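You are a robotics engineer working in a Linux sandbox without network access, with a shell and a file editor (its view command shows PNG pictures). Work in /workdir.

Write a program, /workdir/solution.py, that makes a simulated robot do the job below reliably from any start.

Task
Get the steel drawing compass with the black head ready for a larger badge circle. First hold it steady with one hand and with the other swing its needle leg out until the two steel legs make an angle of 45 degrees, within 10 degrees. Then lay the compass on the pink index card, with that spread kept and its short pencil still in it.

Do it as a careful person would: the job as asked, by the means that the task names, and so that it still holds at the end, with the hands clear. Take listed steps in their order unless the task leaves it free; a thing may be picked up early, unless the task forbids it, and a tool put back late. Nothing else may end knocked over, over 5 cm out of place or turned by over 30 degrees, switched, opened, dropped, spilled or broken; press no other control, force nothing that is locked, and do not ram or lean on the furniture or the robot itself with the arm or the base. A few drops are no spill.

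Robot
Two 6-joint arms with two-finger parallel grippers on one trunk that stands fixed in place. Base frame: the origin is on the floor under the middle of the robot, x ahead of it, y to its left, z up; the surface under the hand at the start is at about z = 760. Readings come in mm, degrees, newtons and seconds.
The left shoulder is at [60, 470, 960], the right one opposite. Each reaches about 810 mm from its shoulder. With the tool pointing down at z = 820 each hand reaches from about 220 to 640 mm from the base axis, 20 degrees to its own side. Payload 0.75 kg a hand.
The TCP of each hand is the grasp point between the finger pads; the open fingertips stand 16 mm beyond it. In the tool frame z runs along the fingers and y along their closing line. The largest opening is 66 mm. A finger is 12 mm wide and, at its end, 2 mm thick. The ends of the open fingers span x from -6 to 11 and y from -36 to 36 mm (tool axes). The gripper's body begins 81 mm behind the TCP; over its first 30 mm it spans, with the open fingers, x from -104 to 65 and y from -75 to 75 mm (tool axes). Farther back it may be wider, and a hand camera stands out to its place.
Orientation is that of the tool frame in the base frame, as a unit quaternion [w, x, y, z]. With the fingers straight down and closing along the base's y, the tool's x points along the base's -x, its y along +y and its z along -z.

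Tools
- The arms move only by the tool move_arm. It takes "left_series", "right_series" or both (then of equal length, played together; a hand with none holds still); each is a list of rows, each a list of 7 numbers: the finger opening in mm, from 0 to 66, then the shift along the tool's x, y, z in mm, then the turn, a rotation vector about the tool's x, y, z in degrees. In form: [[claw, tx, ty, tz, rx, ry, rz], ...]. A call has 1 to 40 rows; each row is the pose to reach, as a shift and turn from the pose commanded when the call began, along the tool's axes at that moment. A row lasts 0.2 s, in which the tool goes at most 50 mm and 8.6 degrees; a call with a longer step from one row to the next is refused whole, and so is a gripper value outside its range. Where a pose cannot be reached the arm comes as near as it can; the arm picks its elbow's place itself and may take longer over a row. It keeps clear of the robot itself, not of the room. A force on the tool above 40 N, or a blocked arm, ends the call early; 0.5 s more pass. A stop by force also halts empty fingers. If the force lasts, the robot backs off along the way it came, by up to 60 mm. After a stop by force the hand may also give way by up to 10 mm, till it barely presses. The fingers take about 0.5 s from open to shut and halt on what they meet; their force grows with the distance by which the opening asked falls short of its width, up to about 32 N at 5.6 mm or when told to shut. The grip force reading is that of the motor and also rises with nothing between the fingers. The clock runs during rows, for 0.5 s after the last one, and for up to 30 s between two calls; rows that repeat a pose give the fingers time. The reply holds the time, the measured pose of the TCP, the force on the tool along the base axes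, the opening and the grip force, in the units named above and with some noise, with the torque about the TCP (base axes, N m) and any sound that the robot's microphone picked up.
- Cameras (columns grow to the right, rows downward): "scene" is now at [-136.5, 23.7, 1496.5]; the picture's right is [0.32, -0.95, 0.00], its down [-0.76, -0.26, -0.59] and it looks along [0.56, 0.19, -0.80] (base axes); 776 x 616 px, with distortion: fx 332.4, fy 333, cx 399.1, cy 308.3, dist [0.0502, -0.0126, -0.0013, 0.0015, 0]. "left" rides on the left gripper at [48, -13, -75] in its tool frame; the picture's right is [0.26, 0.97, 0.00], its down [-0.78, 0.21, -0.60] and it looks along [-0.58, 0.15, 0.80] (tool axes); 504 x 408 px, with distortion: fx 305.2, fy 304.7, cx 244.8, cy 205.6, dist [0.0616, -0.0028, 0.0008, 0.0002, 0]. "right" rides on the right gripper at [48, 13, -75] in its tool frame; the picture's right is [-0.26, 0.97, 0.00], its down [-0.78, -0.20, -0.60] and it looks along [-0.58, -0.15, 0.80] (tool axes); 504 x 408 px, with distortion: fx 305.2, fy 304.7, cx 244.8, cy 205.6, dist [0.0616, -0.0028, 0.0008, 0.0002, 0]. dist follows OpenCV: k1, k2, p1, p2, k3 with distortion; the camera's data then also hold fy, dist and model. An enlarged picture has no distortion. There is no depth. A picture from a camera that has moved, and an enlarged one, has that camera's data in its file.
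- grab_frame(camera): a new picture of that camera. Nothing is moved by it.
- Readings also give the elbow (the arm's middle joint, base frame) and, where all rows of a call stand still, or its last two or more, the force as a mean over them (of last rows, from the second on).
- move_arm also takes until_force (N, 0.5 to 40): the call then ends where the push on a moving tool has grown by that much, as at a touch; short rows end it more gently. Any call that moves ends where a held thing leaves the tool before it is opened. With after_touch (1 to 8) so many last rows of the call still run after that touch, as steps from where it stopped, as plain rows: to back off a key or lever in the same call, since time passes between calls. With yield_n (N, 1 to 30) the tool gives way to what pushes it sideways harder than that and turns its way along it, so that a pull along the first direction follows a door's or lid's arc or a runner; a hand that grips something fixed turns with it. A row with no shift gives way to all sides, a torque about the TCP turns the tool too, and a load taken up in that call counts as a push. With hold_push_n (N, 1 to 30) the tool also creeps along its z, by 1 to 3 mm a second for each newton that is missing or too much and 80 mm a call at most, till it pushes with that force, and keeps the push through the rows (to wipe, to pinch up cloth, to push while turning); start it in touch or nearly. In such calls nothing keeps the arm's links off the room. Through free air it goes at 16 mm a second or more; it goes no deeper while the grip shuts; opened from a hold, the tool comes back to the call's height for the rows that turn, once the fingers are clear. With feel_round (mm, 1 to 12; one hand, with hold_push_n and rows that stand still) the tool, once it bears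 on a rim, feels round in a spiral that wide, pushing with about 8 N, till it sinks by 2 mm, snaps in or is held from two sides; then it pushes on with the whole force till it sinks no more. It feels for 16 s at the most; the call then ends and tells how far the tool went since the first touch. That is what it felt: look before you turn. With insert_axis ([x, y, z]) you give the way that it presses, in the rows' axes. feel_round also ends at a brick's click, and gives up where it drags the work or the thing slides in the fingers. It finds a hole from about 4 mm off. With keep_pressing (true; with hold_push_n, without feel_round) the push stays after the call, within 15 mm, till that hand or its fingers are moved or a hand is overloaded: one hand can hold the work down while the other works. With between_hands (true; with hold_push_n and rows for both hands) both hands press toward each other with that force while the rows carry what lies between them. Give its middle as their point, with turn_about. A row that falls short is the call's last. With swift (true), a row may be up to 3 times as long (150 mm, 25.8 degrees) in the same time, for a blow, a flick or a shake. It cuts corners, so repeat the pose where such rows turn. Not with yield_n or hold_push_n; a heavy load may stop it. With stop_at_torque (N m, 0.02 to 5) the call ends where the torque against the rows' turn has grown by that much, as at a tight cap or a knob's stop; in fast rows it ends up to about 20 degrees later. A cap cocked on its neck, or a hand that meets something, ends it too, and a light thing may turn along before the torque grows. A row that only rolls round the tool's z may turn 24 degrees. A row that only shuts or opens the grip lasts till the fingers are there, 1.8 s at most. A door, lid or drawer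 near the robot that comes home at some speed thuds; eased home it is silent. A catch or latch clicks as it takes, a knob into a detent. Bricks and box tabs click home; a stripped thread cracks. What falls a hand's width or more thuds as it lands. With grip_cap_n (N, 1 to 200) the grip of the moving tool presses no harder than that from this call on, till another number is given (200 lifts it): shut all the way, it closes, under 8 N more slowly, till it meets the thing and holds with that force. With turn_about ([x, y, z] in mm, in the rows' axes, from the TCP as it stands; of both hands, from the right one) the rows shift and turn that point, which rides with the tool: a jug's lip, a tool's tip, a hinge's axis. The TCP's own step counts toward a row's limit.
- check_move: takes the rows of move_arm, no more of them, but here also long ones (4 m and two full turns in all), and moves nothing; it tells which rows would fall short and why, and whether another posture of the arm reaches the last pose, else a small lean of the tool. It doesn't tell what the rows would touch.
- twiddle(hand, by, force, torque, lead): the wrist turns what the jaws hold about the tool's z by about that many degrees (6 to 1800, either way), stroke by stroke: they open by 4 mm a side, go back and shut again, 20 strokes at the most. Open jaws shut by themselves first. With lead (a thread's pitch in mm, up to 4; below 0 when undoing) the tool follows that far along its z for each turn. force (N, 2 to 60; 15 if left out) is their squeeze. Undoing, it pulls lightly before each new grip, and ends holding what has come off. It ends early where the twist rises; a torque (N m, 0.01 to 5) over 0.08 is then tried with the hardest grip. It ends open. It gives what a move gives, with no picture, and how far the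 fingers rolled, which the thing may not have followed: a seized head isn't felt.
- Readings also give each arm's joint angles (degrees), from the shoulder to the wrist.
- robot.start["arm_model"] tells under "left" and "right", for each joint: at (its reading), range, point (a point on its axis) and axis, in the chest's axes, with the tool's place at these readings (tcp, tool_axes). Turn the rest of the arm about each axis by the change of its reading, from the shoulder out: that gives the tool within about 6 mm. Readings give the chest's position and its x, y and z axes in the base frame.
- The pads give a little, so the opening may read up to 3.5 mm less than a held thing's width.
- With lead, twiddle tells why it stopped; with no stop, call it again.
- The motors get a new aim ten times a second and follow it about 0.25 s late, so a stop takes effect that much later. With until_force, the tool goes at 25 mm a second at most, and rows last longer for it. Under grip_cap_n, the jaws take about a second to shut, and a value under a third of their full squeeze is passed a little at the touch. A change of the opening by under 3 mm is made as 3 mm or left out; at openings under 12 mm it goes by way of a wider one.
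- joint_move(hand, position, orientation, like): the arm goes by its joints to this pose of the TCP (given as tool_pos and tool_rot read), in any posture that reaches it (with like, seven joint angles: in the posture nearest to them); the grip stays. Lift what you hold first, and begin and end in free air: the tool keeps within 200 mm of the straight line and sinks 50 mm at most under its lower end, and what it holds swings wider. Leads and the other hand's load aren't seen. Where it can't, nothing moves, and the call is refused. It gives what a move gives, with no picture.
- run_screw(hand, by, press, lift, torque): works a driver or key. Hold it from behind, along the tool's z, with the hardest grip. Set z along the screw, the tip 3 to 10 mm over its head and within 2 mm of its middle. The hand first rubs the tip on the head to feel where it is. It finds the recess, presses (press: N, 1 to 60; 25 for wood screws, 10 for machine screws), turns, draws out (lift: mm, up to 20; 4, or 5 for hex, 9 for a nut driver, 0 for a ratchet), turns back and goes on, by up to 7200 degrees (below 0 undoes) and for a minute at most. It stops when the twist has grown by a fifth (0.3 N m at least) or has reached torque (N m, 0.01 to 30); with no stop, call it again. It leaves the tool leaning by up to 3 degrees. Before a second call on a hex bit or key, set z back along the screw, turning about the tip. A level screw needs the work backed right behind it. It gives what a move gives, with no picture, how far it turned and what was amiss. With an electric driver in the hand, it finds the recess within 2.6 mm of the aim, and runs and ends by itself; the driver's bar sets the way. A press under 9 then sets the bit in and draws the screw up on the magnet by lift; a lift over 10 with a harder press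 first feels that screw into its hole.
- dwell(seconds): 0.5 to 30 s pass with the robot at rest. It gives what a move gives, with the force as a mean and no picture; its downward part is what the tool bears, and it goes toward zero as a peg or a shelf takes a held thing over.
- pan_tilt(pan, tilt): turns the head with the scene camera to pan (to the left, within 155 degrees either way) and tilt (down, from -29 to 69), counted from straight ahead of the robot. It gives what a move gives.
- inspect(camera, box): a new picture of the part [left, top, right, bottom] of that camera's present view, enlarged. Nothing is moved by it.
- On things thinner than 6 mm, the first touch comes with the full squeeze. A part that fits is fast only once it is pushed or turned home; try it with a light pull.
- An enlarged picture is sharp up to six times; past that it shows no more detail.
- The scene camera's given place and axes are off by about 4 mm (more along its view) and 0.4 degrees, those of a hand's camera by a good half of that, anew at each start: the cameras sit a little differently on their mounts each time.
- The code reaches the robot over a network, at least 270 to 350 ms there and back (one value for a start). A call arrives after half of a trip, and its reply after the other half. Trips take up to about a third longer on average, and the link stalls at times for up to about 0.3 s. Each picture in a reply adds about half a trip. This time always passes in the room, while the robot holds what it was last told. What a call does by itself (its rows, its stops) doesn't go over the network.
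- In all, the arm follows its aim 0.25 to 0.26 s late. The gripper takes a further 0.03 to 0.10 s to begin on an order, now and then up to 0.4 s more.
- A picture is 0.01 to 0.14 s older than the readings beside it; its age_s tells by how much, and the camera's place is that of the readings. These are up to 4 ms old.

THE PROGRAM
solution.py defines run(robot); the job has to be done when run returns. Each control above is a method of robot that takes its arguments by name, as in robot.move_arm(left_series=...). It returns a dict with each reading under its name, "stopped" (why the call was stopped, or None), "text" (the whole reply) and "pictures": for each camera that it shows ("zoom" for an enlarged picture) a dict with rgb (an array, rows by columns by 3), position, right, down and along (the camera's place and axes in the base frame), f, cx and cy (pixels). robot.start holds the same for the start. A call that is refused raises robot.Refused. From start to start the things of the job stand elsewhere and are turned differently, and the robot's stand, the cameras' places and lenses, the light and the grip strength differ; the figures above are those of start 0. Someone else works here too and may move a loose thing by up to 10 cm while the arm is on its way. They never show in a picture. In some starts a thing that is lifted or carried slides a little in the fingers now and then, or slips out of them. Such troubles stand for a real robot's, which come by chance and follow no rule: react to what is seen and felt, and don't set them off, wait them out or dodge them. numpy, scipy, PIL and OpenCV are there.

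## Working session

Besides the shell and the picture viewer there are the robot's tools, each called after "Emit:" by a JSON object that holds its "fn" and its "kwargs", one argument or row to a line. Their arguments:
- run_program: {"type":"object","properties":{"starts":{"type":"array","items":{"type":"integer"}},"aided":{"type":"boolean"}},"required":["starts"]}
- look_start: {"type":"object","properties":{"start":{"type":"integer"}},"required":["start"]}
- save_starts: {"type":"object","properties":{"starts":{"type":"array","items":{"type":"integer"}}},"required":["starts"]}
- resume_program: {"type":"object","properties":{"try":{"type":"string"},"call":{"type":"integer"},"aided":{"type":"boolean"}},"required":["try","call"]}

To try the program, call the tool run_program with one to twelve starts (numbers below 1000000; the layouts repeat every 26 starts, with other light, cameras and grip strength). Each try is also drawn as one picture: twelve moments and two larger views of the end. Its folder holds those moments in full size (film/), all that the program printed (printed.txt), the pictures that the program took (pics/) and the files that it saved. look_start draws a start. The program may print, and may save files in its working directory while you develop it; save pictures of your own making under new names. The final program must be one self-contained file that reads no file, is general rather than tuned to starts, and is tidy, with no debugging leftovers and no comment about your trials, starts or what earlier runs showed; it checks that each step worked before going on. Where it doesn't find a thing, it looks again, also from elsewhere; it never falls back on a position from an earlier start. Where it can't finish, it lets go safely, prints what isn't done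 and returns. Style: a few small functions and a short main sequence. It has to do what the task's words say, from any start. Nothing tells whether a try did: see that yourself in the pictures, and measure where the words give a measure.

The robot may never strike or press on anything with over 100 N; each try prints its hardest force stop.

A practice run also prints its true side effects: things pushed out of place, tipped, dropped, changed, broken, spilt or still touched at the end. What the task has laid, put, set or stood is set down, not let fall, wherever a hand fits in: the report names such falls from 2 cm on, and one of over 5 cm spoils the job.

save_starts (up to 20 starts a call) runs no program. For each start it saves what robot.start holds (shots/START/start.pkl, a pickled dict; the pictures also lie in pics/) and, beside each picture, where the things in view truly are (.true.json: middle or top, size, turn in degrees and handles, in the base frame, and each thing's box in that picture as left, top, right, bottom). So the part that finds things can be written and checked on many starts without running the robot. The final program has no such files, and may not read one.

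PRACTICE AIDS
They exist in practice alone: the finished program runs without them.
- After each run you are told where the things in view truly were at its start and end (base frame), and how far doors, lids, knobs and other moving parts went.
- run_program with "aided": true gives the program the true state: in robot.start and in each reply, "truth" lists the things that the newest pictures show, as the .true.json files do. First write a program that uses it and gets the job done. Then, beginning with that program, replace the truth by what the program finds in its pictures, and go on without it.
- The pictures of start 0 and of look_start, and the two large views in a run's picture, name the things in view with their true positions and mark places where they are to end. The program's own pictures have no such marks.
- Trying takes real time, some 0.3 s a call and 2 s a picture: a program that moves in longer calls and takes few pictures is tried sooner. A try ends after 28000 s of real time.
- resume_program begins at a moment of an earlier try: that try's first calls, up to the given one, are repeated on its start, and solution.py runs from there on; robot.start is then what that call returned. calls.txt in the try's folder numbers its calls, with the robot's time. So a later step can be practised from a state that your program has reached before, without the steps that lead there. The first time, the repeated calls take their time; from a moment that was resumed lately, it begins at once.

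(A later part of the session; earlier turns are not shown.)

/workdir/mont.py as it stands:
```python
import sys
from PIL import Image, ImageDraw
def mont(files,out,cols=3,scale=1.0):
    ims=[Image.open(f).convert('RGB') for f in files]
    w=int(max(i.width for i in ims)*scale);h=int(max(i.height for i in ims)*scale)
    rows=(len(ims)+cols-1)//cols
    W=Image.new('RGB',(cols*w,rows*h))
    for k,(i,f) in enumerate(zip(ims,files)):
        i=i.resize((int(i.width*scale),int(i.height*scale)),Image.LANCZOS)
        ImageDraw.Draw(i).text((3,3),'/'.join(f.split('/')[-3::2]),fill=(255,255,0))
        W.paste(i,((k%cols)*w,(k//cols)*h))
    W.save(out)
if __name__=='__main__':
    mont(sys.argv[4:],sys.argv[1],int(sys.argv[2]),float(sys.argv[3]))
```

View /workdir/pics/m.png

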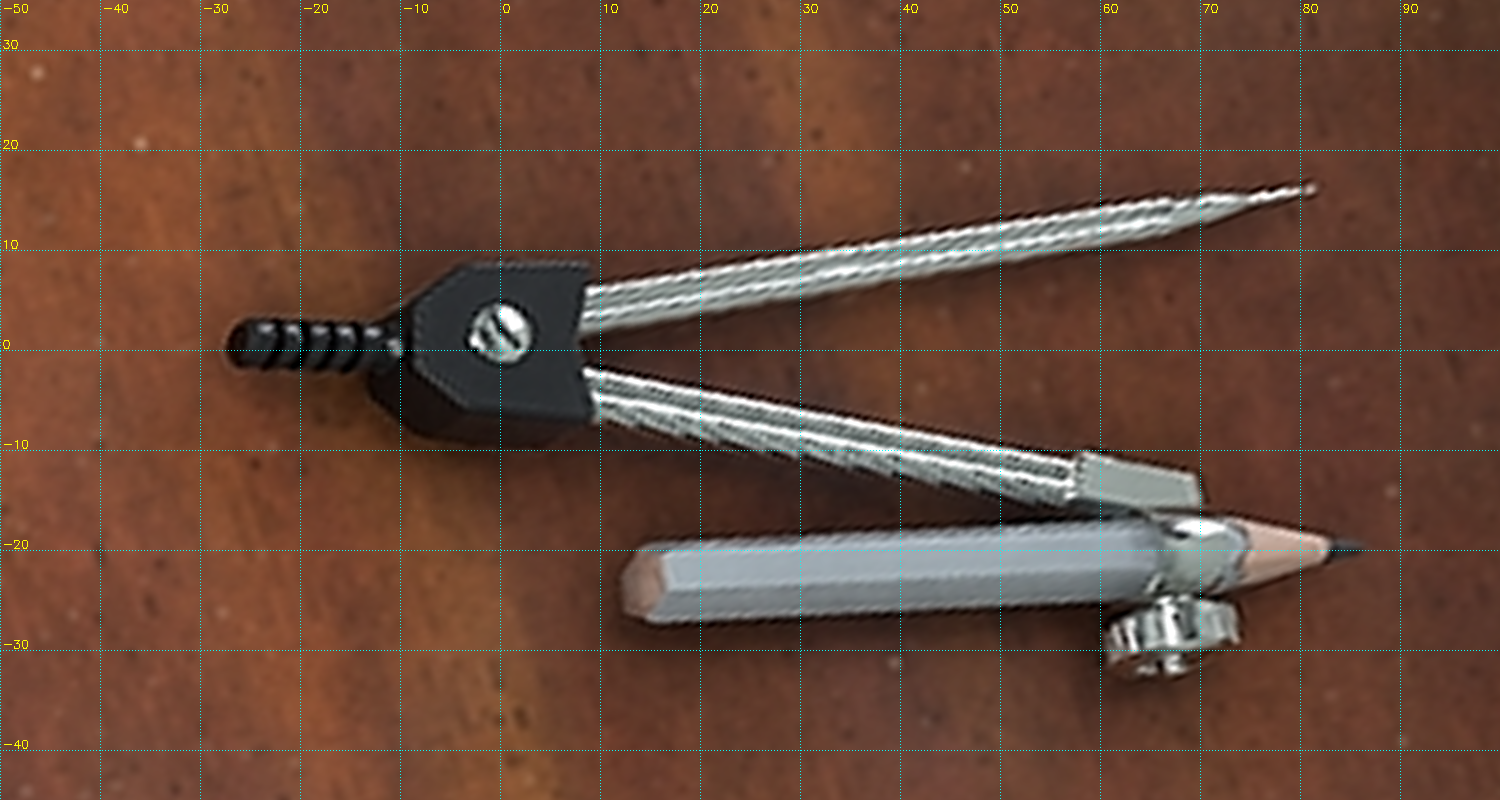

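View /workdir/pics/m2.png

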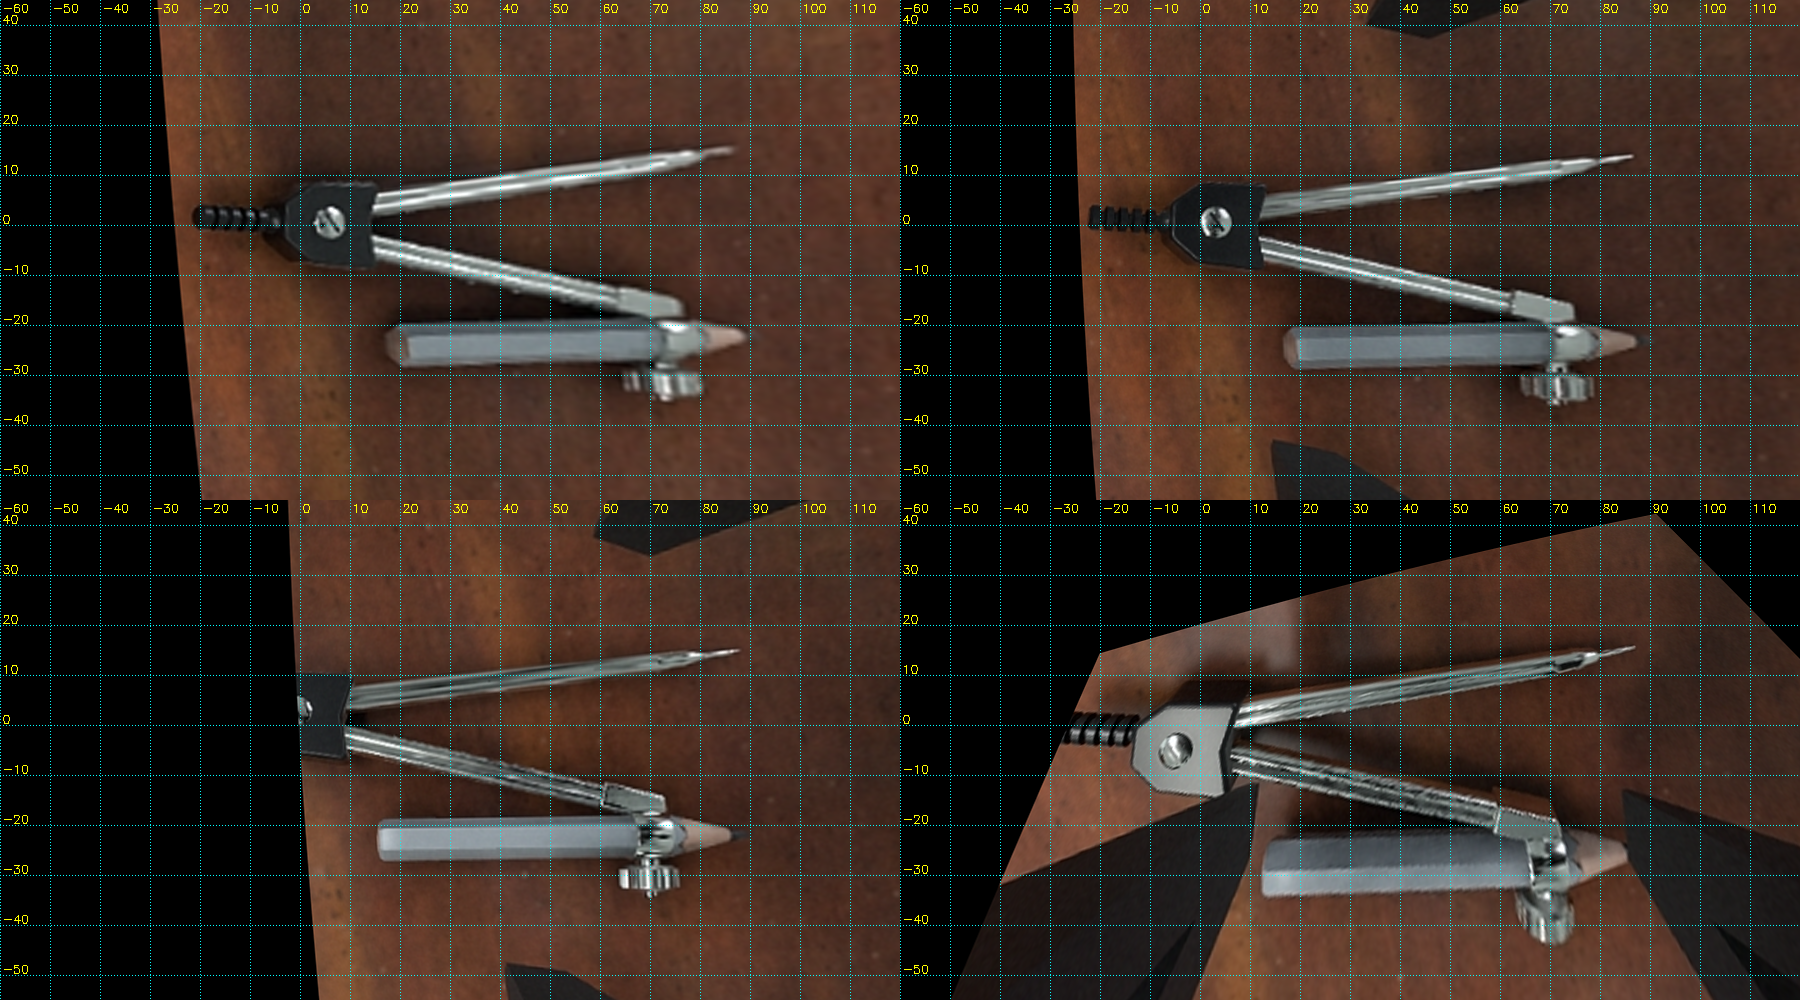

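```bash
cd /workdir; cat > lib0.py <<'E'
import numpy as np, cv2, time, pickle
from scipy.spatial.transform import Rotation as Rot
np.set_printoptions(precision=2,suppress=True,linewidth=200)
def rot(v): return cv2.Rodrigues(np.radians(np.asarray(v,float)))[0]
def rotvec(R): return Rot.from_matrix(R).as_rotvec(degrees=True)
def frame(yaw,pitch): return rot([0,0,yaw])@rot([0,-pitch,0])@np.diag([-1.,1,-1])
def wrap(a): return (a+180)%360-180
J=[0,1,3,4,5,6]
class Arm:
    def __init__(s,robot,h):
        s.robot=robot;s.h=h;m=robot.start['arm_model'][h]; c=np.array([0,0,960.])
        s.at=np.array(m['at'])[J];s.rng=np.array(m['range'])[J];s.pt=np.array(m['point'])[J]+c
        s.ax=np.array(m['axis'])[J];s.ax/=np.linalg.norm(s.ax,axis=1)[:,None]
        s.tcp=np.array(m['tcp'])+c;s.R0=Rot.from_matrix(np.array(m['tool_axes']).T).as_matrix()
        s.read(robot.start); s.cp=s.p.copy(); s.cR=frame(0,0); s.cq=s.ik(s.cp,s.cR,s.q)
    def read(s,r):
        h=s.h; w,x,y,z=r[h+'_tool_rot']; s.r=r
        s.p=np.array(r[h+'_tool_pos'],float); s.R=Rot.from_quat([x,y,z,w]).as_matrix()
        s.q=np.array(r[h+'_joint angles'])[J]; s.F=np.array(r[h+'_force']); s.w=r[h+'_gripper_width']
    def fk(s,q):
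        R=np.eye(3);t=np.zeros(3);A=[];P=[]
        for a,p,d in zip(s.ax,s.pt,q-s.at):
            A.append(R@a);P.append(R@p+t);Q=rot(a*d); t=t+R@(p-Q@p);R=R@Q
        p=R@s.tcp+t;A=np.array(A)
        return p,R@s.R0,np.vstack([np.radians(np.cross(A,p-np.array(P))).T,A.T])
    def ik(s,p,R,q):
        for _ in range(30):
            p0,R0,Jc=s.fk(q);e=np.r_[p-p0,rotvec(R@R0.T)]
            if np.abs(e).max()<.01:break
            d=np.linalg.solve(Jc.T@Jc+1e-4*np.eye(6),Jc.T@e); q=q+d*min(1,15/np.abs(d).max())
        return q
    def play(s,poses,claw,**k):
        for i in range(0,len(poses),40):
            rows=[[float(claw),*map(float,s.cR.T@(p-s.cp)),*map(float,rotvec(s.cR.T@R))] for p,R in poses[i:i+40]]
            r=s.robot.move_arm(**{s.h+'_series':rows},**k)
            for p,R in poses[i:i+40]: s.cq=s.ik(p,R,s.cq)
            s.cp,s.cR=p,R; q0=s.q; s.read(r)
            odd=[l for l in r['text'].split('\n') if ':' not in l or 'reach' in l or 'stop' in l]
            print(s.h,'t',r['clock'],'p',s.p,'err',s.p-s.cp,'lag',s.cq-s.q,'dq',s.q-q0,'F',s.F,'w',s.w,r[s.h+'_finger_force'],r['stopped'] or '',odd or '')
        return r
    def line(s,p,R,claw,step=25,hold=1,**k):
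        p=np.array(p,float);w=rotvec(R@s.cR.T);n=int(max(np.linalg.norm(p-s.cp)/step,np.linalg.norm(w)/6))+1
        return s.play([(s.cp+(p-s.cp)*min(i/n,1),rot(w*min(i/n,1))@s.cR) for i in range(1,n+1+hold)],claw,**k)
    def go(s,p,yaw,pitch,claw):
        S=s.pt[1]
        def polar(p,yaw,pitch):
            az=np.degrees(np.arctan2(p[1]-S[1],p[0]-S[0])); return np.array([np.hypot(*(p-S)[:2]),az,p[2],wrap(yaw-az),pitch])
        y0=np.degrees(np.arctan2(-s.cR[0,1],s.cR[1,1])); pi0=np.degrees(np.arcsin(-s.cR[2,0]))
        a=polar(s.cp,y0,pi0);b=polar(np.array(p,float),yaw,pitch);d=np.abs(b-a)
        n=int(max(np.hypot(np.hypot(d[0],d[2]),d[1]*11)/30,np.hypot(abs(b[1]+b[3]-a[1]-a[3]),d[4])/7))+1
        P=[]
        for i in list(range(1,n+1))+[n]:
            r,az,z,dl,pi=a+(b-a)*i/n
            P.append((np.array([S[0]+r*np.cos(np.radians(az)),S[1]+r*np.sin(np.radians(az)),z]),frame(az+dl,pi)))
        return s.play(P,claw)
E
cat lib0.py > solution.py; cat >> solution.py <<'E'
def run(robot):
    L=Arm(robot,'left');Rr=Arm(robot,'right')
    piv=[t for t in robot.start['truth'] if t['name']=='compass head'][0]['pivot'] if not isinstance(robot.start['truth'],dict) else None
    piv=np.array(piv,float)
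    Rr.go([300,-250,950],0,0,66)
    L.go(piv+[0,0,180],162.5,-30,66)
    robot.grab_frame(camera='left')
    L.go(piv+[0,0,100],162.5,-30,66)
    robot.grab_frame(camera='left')
    L.go(piv+[0,0,60],162.5,-30,66)
    robot.grab_frame(camera='left')
    for d in [[0,0,-3]]*3+[[0,0,3]]*7+[[0,0,-3]]*7+[[3,0,0]]*4+[[-3,0,0]]*5+[[0,3,0]]*4+[[0,-3,0]]*5:
        L.line(L.cp+d,L.cR,40,hold=0)
    L.read(robot.dwell(seconds=3)); print(L.p)
    robot.grab_frame(camera='left')
    L.go(piv+[-60,60,50],162.5,-30,40)
    for i in range(16):
        L.line(L.cp+[0,0,-4],L.cR,40,hold=0)
        if i in(6,10,15): robot.grab_frame(camera='left')
    for i in range(8):
        L.line(L.cp+[0,0,4],L.cR,40,hold=0)
    L.line(L.cp+[0,0,80],L.cR,40,hold=0)
E
```

```text
(no output)
```

Emit:
{"fn": "run_program", "kwargs": {
  "starts": [1,8],
  "aided": true
}}

```text
start 1: the program ran to its end; ended at 85 s after 73 calls; force stops 0; side effects: none; picture: runs/007_start1/film.png
truly, at the start (base frame, mm): drawing compass middle [412.0, 57.0, 765.0], turned -90.0 degrees; compass needle leg middle [419.0, 77.0, 764.0], turned to 23.6 degrees (shut 6.0, open 90.0); index card middle [396.0, -72.0, 761.0], turned -91.0 degrees; compass head middle [380.0, 80.0, 765.0], turned to 11.8 degrees (shut 0.0, open 48.0); short pencil middle [424.0, 44.0, 766.0], turned -15.0 degrees; compass clamp nut middle [438.0, 31.0, 766.0], turned to 0.0 degrees (shut 0.0, open 180.0); drawing sheet middle [588.0, 318.0, 760.0], its own corners [[487.0, 469.0, 760.0], [479.0, 172.0, 760.0], [689.0, 167.0, 760.0], [697.0, 464.0, 760.0]], 100% lying open; steel ruler middle [611.0, -66.0, 760.0], turned -90.0 degrees; large paper disc middle [525.0, -285.0, 760.0], its own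 corners [[497.0, -257.0, 760.0], [497.0, -313.0, 760.0], [553.0, -313.0, 760.0], [554.0, -257.0, 760.0]], 100% lying open; medium paper disc middle [520.0, -375.0, 760.0], its own corners [[493.0, -362.0, 760.0], [507.0, -402.0, 760.0], [547.0, -388.0, 760.0], [533.0, -348.0, 760.0]], 100% lying open; long pencil middle [735.0, 300.0, 764.0], turned -86.0 degrees; sketch pen middle [737.0, 21.0, 765.0], turned 2.0 degrees
truly, at the end (base frame, mm): drawing compass middle [412.0, 57.0, 765.0], turned -90.0 degrees; compass needle leg middle [419.0, 77.0, 764.0], turned to 23.6 degrees (shut 6.0, open 90.0); index card middle [396.0, -72.0, 761.0], turned -91.0 degrees; compass head middle [380.0, 80.0, 765.0], turned to 11.8 degrees (shut 0.0, open 48.0); short pencil middle [424.0, 44.0, 766.0], turned -15.0 degrees; large paper disc middle [525.0, -285.0, 760.0], its own corners [[497.0, -257.0, 760.0], [497.0, -313.0, 760.0], [553.0, -313.0, 760.0], [554.0, -257.0, 760.0]], 100% lying open; medium paper disc middle [520.0, -375.0, 760.0], its own corners [[493.0, -362.0, 760.0], [507.0, -402.0, 760.0], [547.0, -388.0, 760.0], [533.0, -348.0, 760.0]], 100% lying open; small paper disc middle [515.0, -447.0, 760.0], its own corners [[495.0, -445.0, 760.0], [513.0, -467.0, 760.0], [535.0, -449.0, 760.0], [517.0, -427.0, 760.0]], 100% lying open; drawing sheet middle [588.0, 318.0, 760.0], its own corners [[487.0, 469.0, 760.0], [479.0, 172.0, 760.0], [689.0, 167.0, 760.0], [697.0, 464.0, 760.0]], 100% lying open; steel ruler middle [611.0, -66.0, 760.0], turned -90.0 degrees; large paper disc middle [645.0, -300.0, 760.0], its own corners [[612.0, -277.0, 760.0], [622.0, -332.0, 760.0], [677.0, -323.0, 760.0], [668.0, -267.0, 760.0]], 100% lying open; ribbon middle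 [545.0, -523.0, 761.0], its own corners [[487.0, -510.0, 760.0], [489.0, -531.0, 760.0], [602.0, -534.0, 760.0], [600.0, -513.0, 760.0]], 100% lying open; safety pin middle [635.0, -420.0, 761.0], turned -55.0 degrees
truly, parts that move: compass needle leg turns from 6 (shut) to 90 (open) degrees: 23.6 at the start, 23.6 to 23.6 on the way, 23.6 at the end; compass head turns from 0 (shut) to 48 (open) degrees: 11.8 at the start, 11.8 to 11.8 on the way, 11.8 at the end; compass clamp nut turns from 0 (shut) to 180 (open) degrees: 0 at the start, 0 to 0 on the way, 0 at the end
ot's body; short by 4.0 mm and 0.0 degrees)"]
left t 72.0 p [323.  138.8 799.3] err [ 3.  -1.2 40.3] lag [  0.26   6.59  -0.02 -13.51  -2.6   14.88] dq [0. 0. 0. 0. 0. 0.] F [ 1.1 -2.1  5.4] w 40.0 0.0  ["left hand out of reach, approached as far as the arm can: row 1 (row 1: the arm would meet the robot's body; short by 4.0 mm and 0.0 degrees)"]
left t 73.1 p [323.  138.8 799.3] err [ 3.  -1.2 44.3] lag [  0.26   7.29  -0.1  -15.06  -2.78  16.54] dq [0. 0. 0. 0. 0. 0.] F [ 1.  -1.7  5.7] w 40.0 0.2  ["left hand out of reach, approached as far as the arm can: row 1 (row 1: the arm would meet the robot's body; short by 4.0 mm and 0.0 degrees)"]
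left t 74.1 p [323.  138.8 799.3] err [ 3.  -1.2 48.3] lag [  0.26   8.    -0.19 -16.62  -2.93  18.22] dq [0. 0. 0. 0. 0. 0.] F [ 1.3 -1.1  5.6] w 40.0 0.1  ["left hand out of reach, approached as far as the arm can: row 1 (row 1: the arm would meet the robot's body; short by 3.0 mm and 0.0 degrees)"]
left t 75.6 p [321.8 139.6 798.7] err [ 1.8 -0.4 43.7] lag [  0.26   7.29  -0.1  -15.86  -2.78  17.44] dq [ 0.   0.   0.   0.8  0.  -0.9] F [ 1.5 -2.4  0.3] w 40.0 0.1  
left t 76.7 p [320.7 141.  797.8] err [ 0.7  1.  38.8] lag [  0.26   6.59  -0.02 -15.61  -2.9   17.18] dq [ 0.   0.   0.   1.3  0.3 -1.4] F [ 4.6 -5.8 -5.6] w 40.0 0.0  
left t 77.8 p [319.9 142.6 797.2] err [-0.1  2.6 34.2] lag [  0.16   5.89   0.05 -15.17  -3.02  16.72] dq [ 0.1  0.   0.   1.1  0.3 -1.2] F [ 4.5 -7.3 -9.3] w 40.0 0.1  
left t 78.8 p [319.1 143.6 798.8] err [-0.9  3.6 31.8] lag [  0.16   5.59   0.11 -14.94  -3.31  16.38] dq [ 0.  -0.4  0.   1.3  0.5 -1.3] F [  5.4  -7.3 -10.2] w 40.0 0.0  
left t 79.8 p [319.  143.2 803.7] err [-1.   3.2 32.7] lag [  0.16   5.6    0.16 -14.42  -3.38  15.85] dq [ 0.  -0.7  0.   1.   0.3 -1.1] F [  5.4 -10.  -10. ] w 40.0 0.1  
left t 80.9 p [318.6 144.  806. ] err [-1.4  4.  31. ] lag [  0.16   5.42   0.19 -14.13  -3.54  15.74] dq [ 0.  -0.5  0.   1.2  0.4 -1.5] F [  4.   -6.6 -10. ] w 40.0 0.0  
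left t 81.9 p [318.4 144.3 810.2] err [-1.6  4.3 31.2] lag [  0.16   5.43   0.22 -13.95  -3.78  15.54] dq [ 0.  -0.7  0.   1.3  0.5 -1.4] F [ 4.2 -5.4 -9.5] w 40.0 0.1  
left t 82.9 p [318.2 144.9 813.9] err [-1.8  4.9 30.9] lag [  0.16   5.36   0.24 -13.6   -3.9   15.07] dq [ 0.  -0.6  0.   1.1  0.4 -1.1] F [  3.2  -3.9 -11.4] w 40.0 0.0  
left t 84.5 p [317.2 144.2 892.4] err [-2.8  4.2 29.4] lag [-0.05  3.9   2.12 -7.07 -6.28  8.64] dq [  0.2 -10.8  -3.8  16.   11.1 -18.7] F [  0.7   0.7 -10. ] w 40.0 0.1

start 8: the program ran to its end; ended at 86 s after 73 calls; force stops 1, the hardest at 44 N; side effects: none; picture: runs/007_start8/film.png
truly, at the start (base frame, mm): drawing compass middle [462.0, 57.0, 765.0], turned -90.0 degrees; compass needle leg middle [469.0, 77.0, 764.0], turned to 23.6 degrees (shut 6.0, open 90.0); index card middle [316.0, 15.0, 761.0], turned -44.0 degrees; compass head middle [430.0, 80.0, 765.0], turned to 11.8 degrees (shut 0.0, open 48.0); short pencil middle [474.0, 44.0, 766.0], turned -15.0 degrees; compass clamp nut middle [488.0, 31.0, 766.0], turned to 0.0 degrees (shut 0.0, open 180.0); large paper disc middle [575.0, -285.0, 760.0], its own corners [[547.0, -257.0, 760.0], [547.0, -313.0, 760.0], [603.0, -313.0, 760.0], [604.0, -256.0, 760.0]], 100% lying open; left table drawer middle [456.0, 310.0, 665.0], slid to 0.0 (shut 0.0, open 300.0); drawing sheet middle [638.0, 318.0, 760.0], its own corners [[537.0, 469.0, 760.0], [529.0, 172.0, 760.0], [739.0, 167.0, 760.0], [747.0, 464.0, 760.0]], 100% lying open; steel ruler middle [661.0, -66.0, 760.0], turned -90.0 degrees; right table drawer middle [456.0, -310.0, 665.0], slid to 0.0 (shut 0.0, open 300.0); medium paper disc middle [570.0, -375.0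, 760.0], its own corners [[543.0, -362.0, 760.0], [557.0, -402.0, 760.0], [597.0, -388.0, 760.0], [583.0, -348.0, 760.0]], 100% lying open
truly, at the end (base frame, mm): drawing compass middle [462.0, 57.0, 765.0], turned -90.0 degrees; compass needle leg middle [469.0, 77.0, 764.0], turned to 23.6 degrees (shut 6.0, open 90.0); index card middle [316.0, 15.0, 761.0], turned -44.0 degrees; compass head middle [430.0, 80.0, 765.0], turned to 11.8 degrees (shut 0.0, open 48.0); short pencil middle [474.0, 44.0, 766.0], turned -15.0 degrees; left table drawer middle [456.0, 310.0, 665.0], slid to 0.0 (shut 0.0, open 300.0); right table drawer middle [456.0, -310.0, 665.0], slid to 0.0 (shut 0.0, open 300.0); large paper disc middle [575.0, -285.0, 760.0], its own corners [[547.0, -257.0, 760.0], [547.0, -313.0, 760.0], [603.0, -313.0, 760.0], [604.0, -256.0, 760.0]], 100% lying open; drawing sheet middle [638.0, 318.0, 760.0], its own corners [[537.0, 469.0, 760.0], [529.0, 172.0, 760.0], [739.0, 167.0, 760.0], [747.0, 464.0, 760.0]], 100% lying open; medium paper disc middle [570.0, -375.0, 760.0], its own corners [[543.0, -362.0, 760.0], [557.0, -402.0, 760.0], [597.0, -388.0, 760.0], [583.0, -348.0, 760.0]], 100% lying open; steel ruler middle [661.0, -66.0, 760.0], turned -90.0 degrees; small paper disc middle [565.0, -447.0, 760.0], its own corners [[546.0, -445.0, 760.0], [563.0, -467.0, 760.0], [585.0, -449.0, 760.0], [567.0, -427.0, 760.0]], 100% lying open; large paper disc middle [695.0, -300.0, 760.0], its own corners [[662.0, -277.0, 760.0], [672.0, -332.0, 760.0], [728.0, -323.0, 760.0], [718.0, -267.0, 760.0]], 100% lying open; ribbon middle [595.0, -523.0, 761.0], its own corners [[538.0, -510.0, 760.0], [539.0, -531.0, 760.0], [652.0, -534.0, 760.0], [650.0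, -513.0, 760.0]], 100% lying open
truly, parts that move: compass needle leg turns from 6 (shut) to 90 (open) degrees: 23.6 at the start, 23.6 to 23.6 on the way, 23.6 at the end; compass head turns from 0 (shut) to 48 (open) degrees: 11.8 at the start, 11.8 to 11.8 on the way, 11.8 at the end; compass clamp nut turns from 0 (shut) to 180 (open) degrees: 0 at the start, 0 to 0 on the way, 0 at the end; left table drawer slides from 0 (shut) to 300 (open) mm: 0 at the start, 0 to 0 on the way, 0 at the end; right table drawer slides from 0 (shut) to 300 (open) mm: 0 at the start, 0 to 0 on the way, 0 at the end
-1.45  1.3 ] dq [ 0.1  0.1  0.  -1.1  0.2  1.6] F [-2.4  0.4  4.9] w 40.5 2.1 stopped in row 1 (left hand): the force on the tool passed its limit at 44 N (the readings are from after the stop); the commanded pose is now the measured one ['stops so far: 1, the hardest at 44 N', 'stopped in row 1 (left hand): the force on the tool passed its limit at 44 N (the readings are from after the stop); the commanded pose is now the measured one']
left t 74.8 p [374.5 137.4 776.6] err [ 4.5 -2.6 25.6] lag [-0.19  3.59 -0.36 -2.58 -1.55  1.86] dq [ 0.   0.   0.  -1.2 -0.1  1.1] F [-3.   1.7  4.9] w 40.0 0.0  ['stops so far: 1, the hardest at 44 N']
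left t 76.3 p [374.  137.7 776. ] err [ 4.  -2.3 21. ] lag [-0.19  2.93 -0.27 -1.71 -1.25  0.9 ] dq [ 0.   0.   0.   0.7 -0.1 -0.7] F [ 2.1 -1.2 -0.6] w 40.0 0.1  ['stops so far: 1, the hardest at 44 N']
left t 77.3 p [373.1 138.3 775.8] err [ 3.1 -1.7 16.8] lag [-0.09  2.38 -0.2  -1.35 -1.03  1.25] dq [-0.1 -0.1  0.   1.2  0.  -2. ] F [ 3.7 -3.7 -5.4] w 39.8 0.2  ['stops so far: 1, the hardest at 44 N']
left t 78.3 p [372.  139.6 775.7] err [ 2.  -0.4 12.7] lag [-0.09  1.82 -0.13 -1.52 -1.1   0.93] dq [ 0.  -0.1  0.   1.7  0.3 -1.3] F [ 4.5 -5.9 -8.1] w 39.8 0.1  ['stops so far: 1, the hardest at 44 N']
left t 79.4 p [371.1 140.7 775.8] err [1.1 0.7 8.8] lag [-0.09  1.38 -0.07 -1.61 -1.14  0.72] dq [ 0.  -0.2  0.   1.6  0.3 -1.4] F [  5.7  -6.6 -10.8] w 40.0 0.0  ['stops so far: 1, the hardest at 44 N']
left t 80.5 p [371.3 140.4 781.2] err [ 1.3  0.4 10.2] lag [-0.09  1.43 -0.02 -1.62 -1.17  0.65] dq [ 0.  -0.7  0.   1.5  0.3 -1.5] F [  6.7  -7.5 -10.7] w 40.0 0.2  ['stops so far: 1, the hardest at 44 N']
left t 81.6 p [371.4 140.2 785.1] err [ 1.4  0.2 10.1] lag [-0.09  1.4   0.01 -1.46 -1.19  0.5 ] dq [ 0.  -0.6  0.   1.3  0.3 -1.4] F [  6.7  -7.5 -10.5] w 40.0 0.1  ['stops so far: 1, the hardest at 44 N']
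left t 82.7 p [371.4 140.2 789.1] err [ 1.4  0.2 10.1] lag [-0.09  1.46  0.04 -1.43 -1.19  0.47] dq [ 0.  -0.7  0.   1.4  0.3 -1.5] F [  7.   -8.4 -10.8] w 40.0 0.0  ['stops so far: 1, the hardest at 44 N']
left t 83.8 p [371.4 140.2 793.7] err [ 1.4  0.2 10.7] lag [-0.19  1.53  0.05 -1.34 -1.37  0.38] dq [ 0.1 -0.7  0.   1.3  0.5 -1.4] F [  7.7  -7.9 -10.9] w 40.0 0.1  ['stops so far: 1, the hardest at 44 N']
left t 85.4 p [368.  144.6 870. ] err [-2.   4.6  7. ] lag [-0.19  1.36 -0.59  0.37 -1.3  -1.11] dq [  0.  -11.2  -1.2  19.2   9.  -21.5] F [ 0.3  1.1 -8.9] w 40.0 0.1  ['stops so far: 1, the hardest at 44 N']
```

```bash
cd /workdir; cut -c1-200 runs/007_start8/printed.txt | head -62 | sed 's/  */ /g; s/left t //'; echo; sed 's/  */ /g; s/left t //' runs/007_start1/printed.txt | sed -n '1,6p;38,46p' | cut -c1-330
```

```text
right t 2.3 p [ 300. -249.1 948.1] err [ 0. 0.9 -1.9] lag [-0.11 -0.98 0.81 0.03 -1.09 -0.07] dq [ -9.9 -21. 43.1 0. -21.5 -10. ] F [10.6 11.1 0.7] w 66.0 0.0 
9.2 p [428.7 79.9 929.5] err [ -1.3 -0.1 -15.5] lag [-0.04 -1.92 0.73 -0.38 -0.99 0.49] dq [ 11.7 14.8 5.4 -22.5 -41.6 -174.3] F [ 11.7 -17.6 -1.1] w 66.0 0.1 
11.3 p [430.3 78.2 872.3] err [ 0.3 -1.8 7.3] lag [-0.04 0.49 0.84 -0.86 -1.09 0.95] dq [ 0. 4.1 5.9 -5.5 -11.2 7.6] F [ 1.5 -1.9 7.3] w 66.0 0.0 
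13.2 p [429.7 78.9 832.2] err [-0.3 -1.1 7.2] lag [-0.04 0.75 0.3 -0.86 -0.8 1.05] dq [ 0. 4. 2. -4.3 -5.2 5.1] F [ 1.6 -2.5 5.8] w 66.0 0.1 
15.2 p [430.6 79.5 828.8] err [ 0.6 -0.5 6.8] lag [-0.04 0.7 0.17 -0.13 -0.55 0.38] dq [ 0. 0.4 0.2 -1.1 -0.6 1.1] F [ 1. -3.1 6.3] w 40.0 0.1 
16.3 p [430.5 79.6 825.6] err [ 0.5 -0.4 6.6] lag [-0.04 0.64 0.23 -0.2 -0.79 0.42] dq [ 0. 0.4 0. -0.3 -0.1 0.4] F [0.5 0.7 6.2] w 40.0 0.0 
17.4 p [430.9 79.2 823.4] err [ 0.9 -0.8 7.4] lag [-0.04 0.69 0.29 -0.18 -0.73 0.36] dq [ 0. 0.3 0. -0.4 -0.4 0.5] F [ 1.9 -2.5 6.3] w 40.0 0.0 
18.4 p [430. 79.6 822.2] err [ 0. -0.4 3.2] lag [-0.04 0.34 0.03 -0. -0.29 0.02] dq [ 0. 0. 0.2 0.2 -0.1 -0.1] F [-0.5 1.8 0.8] w 40.0 0.1 
19.4 p [429.5 80.2 821.7] err [-0.5 0.2 -0.3] lag [-0.04 -0. -0.03 0.07 -0.25 -0.02] dq [ 0. 0. 0. 0.3 0.3 -0.4] F [-1.2 1.6 1.1] w 40.0 0.1 
20.6 p [429. 81.2 821.3] err [-1. 1.2 -3.7] lag [-0.04 -0.35 -0.1 0.14 -0.2 -0.15] dq [ 0. 0. 0. 0.3 0.3 -0.3] F [ 0.3 0.3 -0.9] w 40.0 0.0 
21.6 p [427.8 82.1 820.5] err [-2.2 2.1 -7.5] lag [-0.04 -0.69 -0.18 -0. -0.16 0.03] dq [ 0. 0. 0. 0.5 0.3 -0.6] F [ 0.8 -0.8 -3.9] w 40.0 0.1 
22.6 p [427.3 83. 820.2] err [ -2.7 3. -10.8] lag [-0.04 -1.02 -0.26 0.15 -0.1 -0.19] dq [ 0. 0. 0. 0.2 0.3 -0.2] F [ 1.9 -1.2 -5.1] w 40.0 0.0 
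23.6 p [426.7 83.9 819.5] err [ -3.3 3.9 -14.5] lag [-0.04 -1.36 -0.34 0.1 -0.15 -0.1 ] dq [ 0. 0. 0. 0.4 0.4 -0.5] F [ 2.1 -3.1 -7.7] w 40.0 0.0 
24.7 p [425.6 85.3 819. ] err [ -4.4 5.3 -18. ] lag [-0.04 -1.69 -0.33 0.14 -0.19 -0.01] dq [ 0. 0. -0.1 0.3 0.4 -0.5] F [ 0.3 -0.5 -9.3] w 40.0 0.0 
25.7 p [425.6 85.6 819. ] err [ -4.4 5.6 -15. ] lag [-0.04 -1.36 -0.24 -0.2 -0.55 0.5 ] dq [ 0. 0. 0. 0. 0. -0.1] F [ 0.5 0. -4.6] w 40.0 0.0 
26.8 p [426.6 84.5 819.6] err [ -3.4 4.5 -11.4] lag [-0.04 -1.02 -0.16 -0.15 -0.6 0.31] dq [ 0. 0. 0. -0.4 -0.3 0.6] F [ 1.5 -2.2 -3.4] w 40.0 0.0 
27.9 p [427.4 83.5 820.3] err [-2.6 3.5 -7.7] lag [-0.04 -0.69 -0.18 -0.1 -0.56 0.23] dq [ 0. 0. 0.1 -0.4 -0.4 0.5] F [ 2. -1.3 -1.3] w 40.0 0.1 
28.9 p [428.1 82.6 820.8] err [-1.9 2.6 -4.2] lag [-0.04 -0.35 -0.1 -0.16 -0.6 0.35] dq [ 0. 0. 0. -0.3 -0.3 0.3] F [ 0.6 -1. 0.6] w 40.0 0.0 
29.9 p [428.9 81.4 821.4] err [-1.1 1.4 -0.6] lag [-0.04 -0. -0.03 -0.13 -0.65 0.38] dq [ 0. 0. 0. -0.4 -0.3 0.4] F [ 0.7 -2. 2.4] w 40.0 0.2 
30.9 p [429.6 80.6 821.8] err [-0.4 0.6 2.8] lag [-0.04 0.34 0.13 -0.2 -0.69 0.52] dq [ 0. 0. -0.1 -0.3 -0.3 0.3] F [ 0. -0.1 4.3] w 40.0 0.1 
32.0 p [430.1 79.7 822.4] err [ 0.1 -0.3 6.4] lag [-0.04 0.69 0.19 -0.38 -0.73 0.66] dq [ 0. 0. 0. -0.2 -0.3 0.3] F [-1.8 0. 5.9] w 40.0 0.1 
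33.0 p [430.7 81. 819.3] err [-2.3 1. 3.3] lag [-0.24 0.66 -0.34 -0. -0.55 0.11] dq [-0.1 0.3 0. 0. -0.1 -0.1] F [-8.2 10.4 4.4] w 40.0 0.0 
34.0 p [433.6 81.7 819.1] err [-2.4 1.7 3.1] lag [-0.14 0.74 -0.46 -0.03 -0.57 0.15] dq [-0.4 0.2 -0.4 0.4 0.1 -0.7] F [-10.7 13. 3.7] w 40.0 0.0 
35.1 p [436.5 81.5 818.9] err [-2.5 1.5 2.9] lag [-0.14 0.71 -0.5 0.05 -0.48 0. ] dq [-0.3 0.3 -0.5 0.3 0. -0.5] F [-10.2 13.1 3.6] w 40.0 0.0 
36.1 p [439.1 81.4 818.5] err [-2.9 1.4 2.5] lag [-0.23 0.6 -0.64 0.03 -0.39 -0.05] dq [-0.2 0.4 -0.4 0.4 0. -0.6] F [-9.8 11.1 4.1] w 40.0 0.0 
37.1 p [439.2 81.4 818.5] err [0.2 1.4 2.5] lag [ 0.06 0.31 -0.1 -0.25 -0.48 0.5 ] dq [ 0. 0. 0. -0.1 0. 0.1] F [-3.3 5. 3.5] w 40.0 0.1 
38.2 p [437.5 80.6 817.9] err [1.5 0.6 1.9] lag [ 0.06 0.14 0.34 -0.23 -0.57 0.55] dq [ 0.3 -0.1 0.1 -0.4 0. 0.6] F [ 4. -4.8 2.9] w 40.0 0.0 
39.3 p [434.1 81.3 815.4] err [ 1.1 1.3 -0.6] lag [ 0.06 -0.14 0.36 -0.2 -0.55 0.41] dq [ 0.3 0. 0.5 -0.4 -0.1 0.8] F [ 5.5 -6.5 1.8] w 40.0 0.1 
40.3 p [430.3 81.8 812.8] err [ 0.3 1.8 -3.2] lag [ 0.06 -0.41 0.29 -0.18 -0.53 0.36] dq [ 0.3 0. 0.6 -0.4 -0.1 0.7] F [ 5.8 -6.6 0.8] w 40.0 0.1 
41.4 p [427.5 82.2 811. ] err [ 0.5 2.2 -5. ] lag [ 0.16 -0.67 0.4 -0.25 -0.6 0.51] dq [ 0.2 0. 0.4 -0.3 0. 0.5] F [ 6.9 -8.6 -1. ] w 40.0 0.1 
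42.4 p [425.4 84.6 807.7] err [-1.6 1.6 -8.3] lag [-0.07 -1.03 0.38 -0.16 -0.67 0.39] dq [ 0. 0. 0.7 -0.3 -0.3 0.2] F [ 7.2 -10.7 -3.6] w 40.0 0.0 
43.5 p [423.5 87.7 804.2] err [ -3.5 1.7 -11.8] lag [-0.2 -1.37 0.35 -0.26 -0.63 0.45] dq [-0.1 0. 0.7 -0.1 -0.4 0. ] F [ 8.7 -13. -5.3] w 40.0 0.0 
44.5 p [424.1 91.5 801.7] err [ -2.9 2.5 -14.3] lag [-0.14 -1.72 0.41 -0.27 -0.6 0.52] dq [-0.3 0. 0.6 -0.2 -0.4 0. ] F [ 9.2 -14.1 -7.2] w 40.0 0.0 
45.5 p [424.4 94.9 800.6] err [ -2.6 2.9 -15.4] lag [-0.08 -1.86 0.56 -0.68 -0.66 0.69] dq [-0.3 -0.2 0.5 0.2 -0.3 -0.1] F [ 10.6 -15.5 -7.6] w 40.0 0.0 
46.6 p [424.4 95. 800.6] err [ -2.6 6. -15.4] lag [ 0.16 -1.52 -0.09 -0.37 -0.3 0.62] dq [ 0. 0. 0. -0.1 0. 0. ] F [ 3.4 -3.6 -6.6] w 40.0 0.1 
47.7 p [423.6 92.3 802.3] err [ -3.4 6.3 -13.7] lag [ 0.2 -1.17 -0.45 -0.36 -0.13 0.55] dq [ 0.2 0. -0.3 0.2 0.2 0. ] F [-2.5 5. -6.6] w 40.0 0.1 
48.8 p [424.4 88.8 805.1] err [ -2.6 5.8 -10.9] lag [ 0.23 -0.83 -0.52 -0.46 -0.17 0.59] dq [ 0.2 0. -0.6 0.3 0.4 -0.1] F [-2.4 5.6 -4.4] w 40.0 0.1 
49.9 p [424.5 83.9 809. ] err [-2.5 3.9 -7. ] lag [ 0.06 -0.47 -0.3 -0.45 -0.2 0.51] dq [ 0.4 0. -0.9 0.2 0.4 0. ] F [-4.9 7.7 -2.3] w 40.0 0.1 
50.9 p [425.2 80.8 811.8] err [-1.8 3.8 -4.2] lag [ 0.09 -0.12 -0.48 -0.35 -0.23 0.44] dq [ 0.2 0. -0.5 0.1 0.4 0. ] F [-6.4 9.8 -0.7] w 40.0 0.1 
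[425.1 80.7 811.8]
56.9 p [370.6 143.5 803.6] err [ 0.6 3.5 -11.4] lag [ 0.31 -1.71 0.61 -0.67 -0.4 1.12] dq [ 1. -9.8 20.8 -13.5 -7.2 15.8] F [ 8.8 -12.2 -8.1] w 40.0 0.1 
57.9 p [370.6 142.6 803.5] err [ 0.6 2.6 -7.5] lag [ 0.21 -1.13 0.48 -0.69 -0.33 1.05] dq [ 0.1 0. 0.2 -1.1 -0.5 1.3] F [ 7.4 -10. -5.5] w 40.0 0.1 
58.9 p [371.1 142.1 803.6] err [ 1.1 2.1 -3.4] lag [ 0.21 -0.53 0.33 -0.85 -0.45 1.31] dq [ 0. 0. 0.2 -1. -0.3 1. ] F [ 6.1 -7.9 -2.8] w 40.0 0.1 
60.0 p [371.7 140.6 804.3] err [1.7 0.6 1.3] lag [ 0.21 0.06 0.38 -1.05 -0.46 1.5 ] dq [ 0. 0. 0. -1. -0.4 1.1] F [ 4.1 -5.2 0.4] w 40.0 0.1 
61.1 p [372.9 139.6 805.2] err [ 2.9 -0.4 6.2] lag [ 0.21 0.67 0.41 -1.08 -0.45 1.53] dq [ 0. 0. 0. -1.2 -0.4 1.3] F [ 2.2 -3.1 5. ] w 40.0 0.1 
62.1 p [373.1 139.6 802.9] err [ 3.1 -0.4 7.9] lag [ 0.21 0.98 0.24 -1.14 -0.53 1.59] dq [ 0. 0.3 0.2 -1.2 -0.3 1.3] F [ 1.6 -1.8 4.7] w 40.0 0.0 
63.1 p [373.2 139.6 798.6] err [ 3.2 -0.4 7.6] lag [ 0.21 0.89 0.25 -1.24 -0.49 1.69] dq [ 0. 0.7 0. -1.2 -0.4 1.3] F [ 1.8 -2.8 6. ] w 40.0 0.1 
64.2 p [372.5 139.1 794.7] err [ 2.5 -0.9 7.7] lag [ 0.11 1.01 0.16 -1.07 -0.44 1.42] dq [ 0.1 0.5 0.1 -1.5 -0.4 1.7] F [ 1.4 -2.1 5.1] w 40.0 0.0 
65.7 p [372.4 139.3 790.6] err [ 2.4 -0.7 7.6] lag [ 0.11 0.93 0.15 -1.04 -0.47 1.38] dq [ 0. 0.7 0. -1.4 -0.3 1.5] F [ 0.7 -1.7 5.6] w 40.0 0.0 
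66.7 p [372.4 139.2 786.4] err [ 2.4 -0.8 7.4] lag [ 0.11 0.96 0.14 -1.23 -0.49 1.57] dq [ 0. 0.6 0. -1.2 -0.3 1.3] F [ 0.6 -1.6 6.2] w 40.0 0.1 
67.7 p [372.4 139.4 782.7] err [ 2.4 -0.6 7.7] lag [ 0.11 1. 0.11 -1.26 -0.49 1.6 ] dq [ 0. 0.6 0. -1.4 -0.3 1.5] F [ 1.1 -2.2 5.1] w 40.0 0.0 
68.7 p [372.3 139.5 777.9] err [ 2.3 -0.5 6.9] lag [ 0.11 0.93 0.08 -1.02 -0.37 1.35] dq [ 0. 0.7 0. -1.7 -0.4 1.8] F [ 1.1 -2.4 5.5] w 40.0 0.1 
70.3 p [372.3 139.5 775.4] err [ 2.3 -0.5 8.4] lag [ 0.11 1.18 0.03 -1.51 -0.64 1.62] dq [ 0. 0.4 0. -1. 0. 1.3] F [-5.8 4.4 12.3] w 40.3 1.4 
71.4 p [373. 138.8 775.7] err [ 3. -1.2 12.7] lag [ 0.01 1.72 -0.03 -1.72 -0.8 1.43] dq [ 0.1 0.1 0. -1.3 -0.1 1.8] F [-10.7 6.5 20.2] w 40.9 3.0 
72.4 p [373.3 138.5 775.7] err [ 3.3 -1.5 16.7] lag [-0.09 2.38 -0.2 -1.75 -1.03 1.25] dq [ 0.1 0. 0.1 -1.5 0. 1.8] F [-14.3 12.3 26.7] w 41.1 3.8 
73.7 p [373.7 138.5 775.8] err [ 3.7 -1.5 20.8] lag [-0.19 2.93 -0.27 -2.21 -1.45 1.3 ] dq [ 0.1 0.1 0. -1.1 0.2 1.6] F [-2.4 0.4 4.9] w 40.5 2.1 stopped in row 1 (left hand): the forc
74.8 p [374.5 137.4 776.6] err [ 4.5 -2.6 25.6] lag [-0.19 3.59 -0.36 -2.58 -1.55 1.86] dq [ 0. 0. 0. -1.2 -0.1 1.1] F [-3. 1.7 4.9] w 40.0 0.0 ['stops so far: 1, the hardest at 44 
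76.3 p [374. 137.7 776. ] err [ 4. -2.3 21. ] lag [-0.19 2.93 -0.27 -1.71 -1.25 0.9 ] dq [ 0. 0. 0. 0.7 -0.1 -0.7] F [ 2.1 -1.2 -0.6] w 40.0 0.1 ['stops so far: 1, the hardest at 44 
77.3 p [373.1 138.3 775.8] err [ 3.1 -1.7 16.8] lag [-0.09 2.38 -0.2 -1.35 -1.03 1.25] dq [-0.1 -0.1 0. 1.2 0. -2. ] F [ 3.7 -3.7 -5.4] w 39.8 0.2 ['stops so far: 1, the hardest at 44 
78.3 p [372. 139.6 775.7] err [ 2. -0.4 12.7] lag [-0.09 1.82 -0.13 -1.52 -1.1 0.93] dq [ 0. -0.1 0. 1.7 0.3 -1.3] F [ 4.5 -5.9 -8.1] w 39.8 0.1 ['stops so far: 1, the hardest at 44 
79.4 p [371.1 140.7 775.8] err [1.1 0.7 8.8] lag [-0.09 1.38 -0.07 -1.61 -1.14 0.72] dq [ 0. -0.2 0. 1.6 0.3 -1.4] F [ 5.7 -6.6 -10.8] w 40.0 0.0 ['stops so far: 1, the hardest at 44 
80.5 p [371.3 140.4 781.2] err [ 1.3 0.4 10.2] lag [-0.09 1.43 -0.02 -1.62 -1.17 0.65] dq [ 0. -0.7 0. 1.5 0.3 -1.5] F [ 6.7 -7.5 -10.7] w 40.0 0.2 ['stops so far: 1, the hardest at 

right t 2.7 p [ 300.7 -248.3 950. ] err [0.7 1.7 0. ] lag [-0.2 -1.19 1.3 -0.07 -1.58 -0.06] dq [-18.8 -26.7 32. 0.1 -4.7 -18.9] F [ 9.9 10.8 0.4] w 65.9 0.0 
9.5 p [379.1 80.4 932.9] err [ -0.9 0.4 -12.1] lag [-0.26 -1.69 0.49 0.17 -1.05 -0.25] dq [ 15.7 2.9 11.3 -26.3 -33.3 -167.5] F [ 9. -16.9 -1.2] w 65.9 0.0 
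11.6 p [379.1 79.6 875.1] err [-0.9 -0.4 10.1] lag [-0.16 1.12 0.4 -0.94 -1.39 1.29] dq [ -0.1 4.3 6. -6.1 -11. 8.1] F [-0.2 -2.4 6.3] w 65.9 0.0 
13.5 p [379.8 79.5 833.3] err [-0.2 -0.5 8.3] lag [-0.06 0.91 0.25 -0.93 -0.98 1.26] dq [-0.1 4.8 1.6 -5.3 -5.3 6.4] F [ 2.1 -3. 6.2] w 65.9 0.0 
15.0 p [380.5 79.8 830.2] err [ 0.5 -0.2 8.2] lag [-0.06 0.98 0.01 -0.18 -0.72 0.38] dq [ 0. 0.3 0.3 -1.2 -0.6 1.4] F [ 1.1 -1.3 5.2] w 40.0 0.0 
16.0 p [380.7 79.6 827.3] err [ 0.7 -0.4 8.3] lag [-0.06 0.95 0.08 -0.14 -0.65 0.32] dq [ 0. 0.4 0. -0.5 -0.4 0.6] F [ 1.7 -2.2 6.5] w 40.0 0.2 
49.7 p [376.6 85.3 812.4] err [-0.4 5.3 -3.6] lag [ 0.29 -0.09 -0.45 -0.53 -0.27 0.8 ] dq [ 0.2 0. -0.9 0.3 0.4 -0.2] F [-4.5 9.9 -1.5] w 40.0 0.0 
50.7 p [376.2 82.4 814.2] err [-0.8 5.4 -1.8] lag [ 0.3 0.26 -0.73 -0.44 -0.22 0.63] dq [ 0.2 0. -0.4 0.2 0.3 0. ] F [-4.3 9.5 -0.3] w 40.0 0.0 
[376.2 82.4 814.2]
56.6 p [321.2 143.3 807.6] err [ 1.2 3.3 -7.4] lag [ 0.35 -1.27 0.58 -1.23 -0.57 1.81] dq [ 2.6 -9.2 19.1 -12.9 -5. 16.5] F [ 7.5 -11.9 -7.7] w 40.0 0.1 
57.6 p [321.1 143.3 807.3] err [ 1.1 3.3 -3.7] lag [ 0.35 -0.63 0.25 -1.24 -0.58 1.75] dq [ 0. 0. 0.4 -1.2 -0.4 1.4] F [ 7. -10.7 -5.1] w 40.0 0.2 
58.6 p [321.9 141.6 808. ] err [1.9 1.6 1. ] lag [ 0.35 0. 0.31 -1.29 -0.57 1.82] dq [ 0. 0. 0. -1.2 -0.4 1.3] F [ 4.4 -5.2 -0.5] w 40.0 0.1 
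59.7 p [322.6 139.7 808.6] err [ 2.6 -0.3 5.6] lag [ 0.25 0.65 0.35 -1.26 -0.55 1.72] dq [ 0.1 0. 0. -1.3 -0.4 1.5] F [ 2.9 -2.5 3.8] w 40.0 0.0 
60.7 p [322.7 139.2 806.8] err [ 2.7 -0.8 7.8] lag [ 0.25 1. 0.19 -1.07 -0.51 1.45] dq [ 0. 0.3 0.2 -1.5 -0.4 1.7] F [ 1.5 -2.7 5. ] w 40.0 0.0 
61.8 p [322.8 139.4 802.9] err [ 2.8 -0.6 7.9] lag [ 0.25 1.06 0.22 -1.51 -0.56 1.92] dq [ 0. 0.6 0. -0.9 -0.3 1. ] F [ 0.4 -1.1 5.8] w 40.0 0.1 
```

```bash
cd /workdir; python3 mont.py pics/m.png 4 0.9 $(ls runs/007_start8/pics/*left.png | tail -n +2)  $(ls runs/007_start1/pics/*left.png | sed -n 4p)
```

```text
(no output)
```

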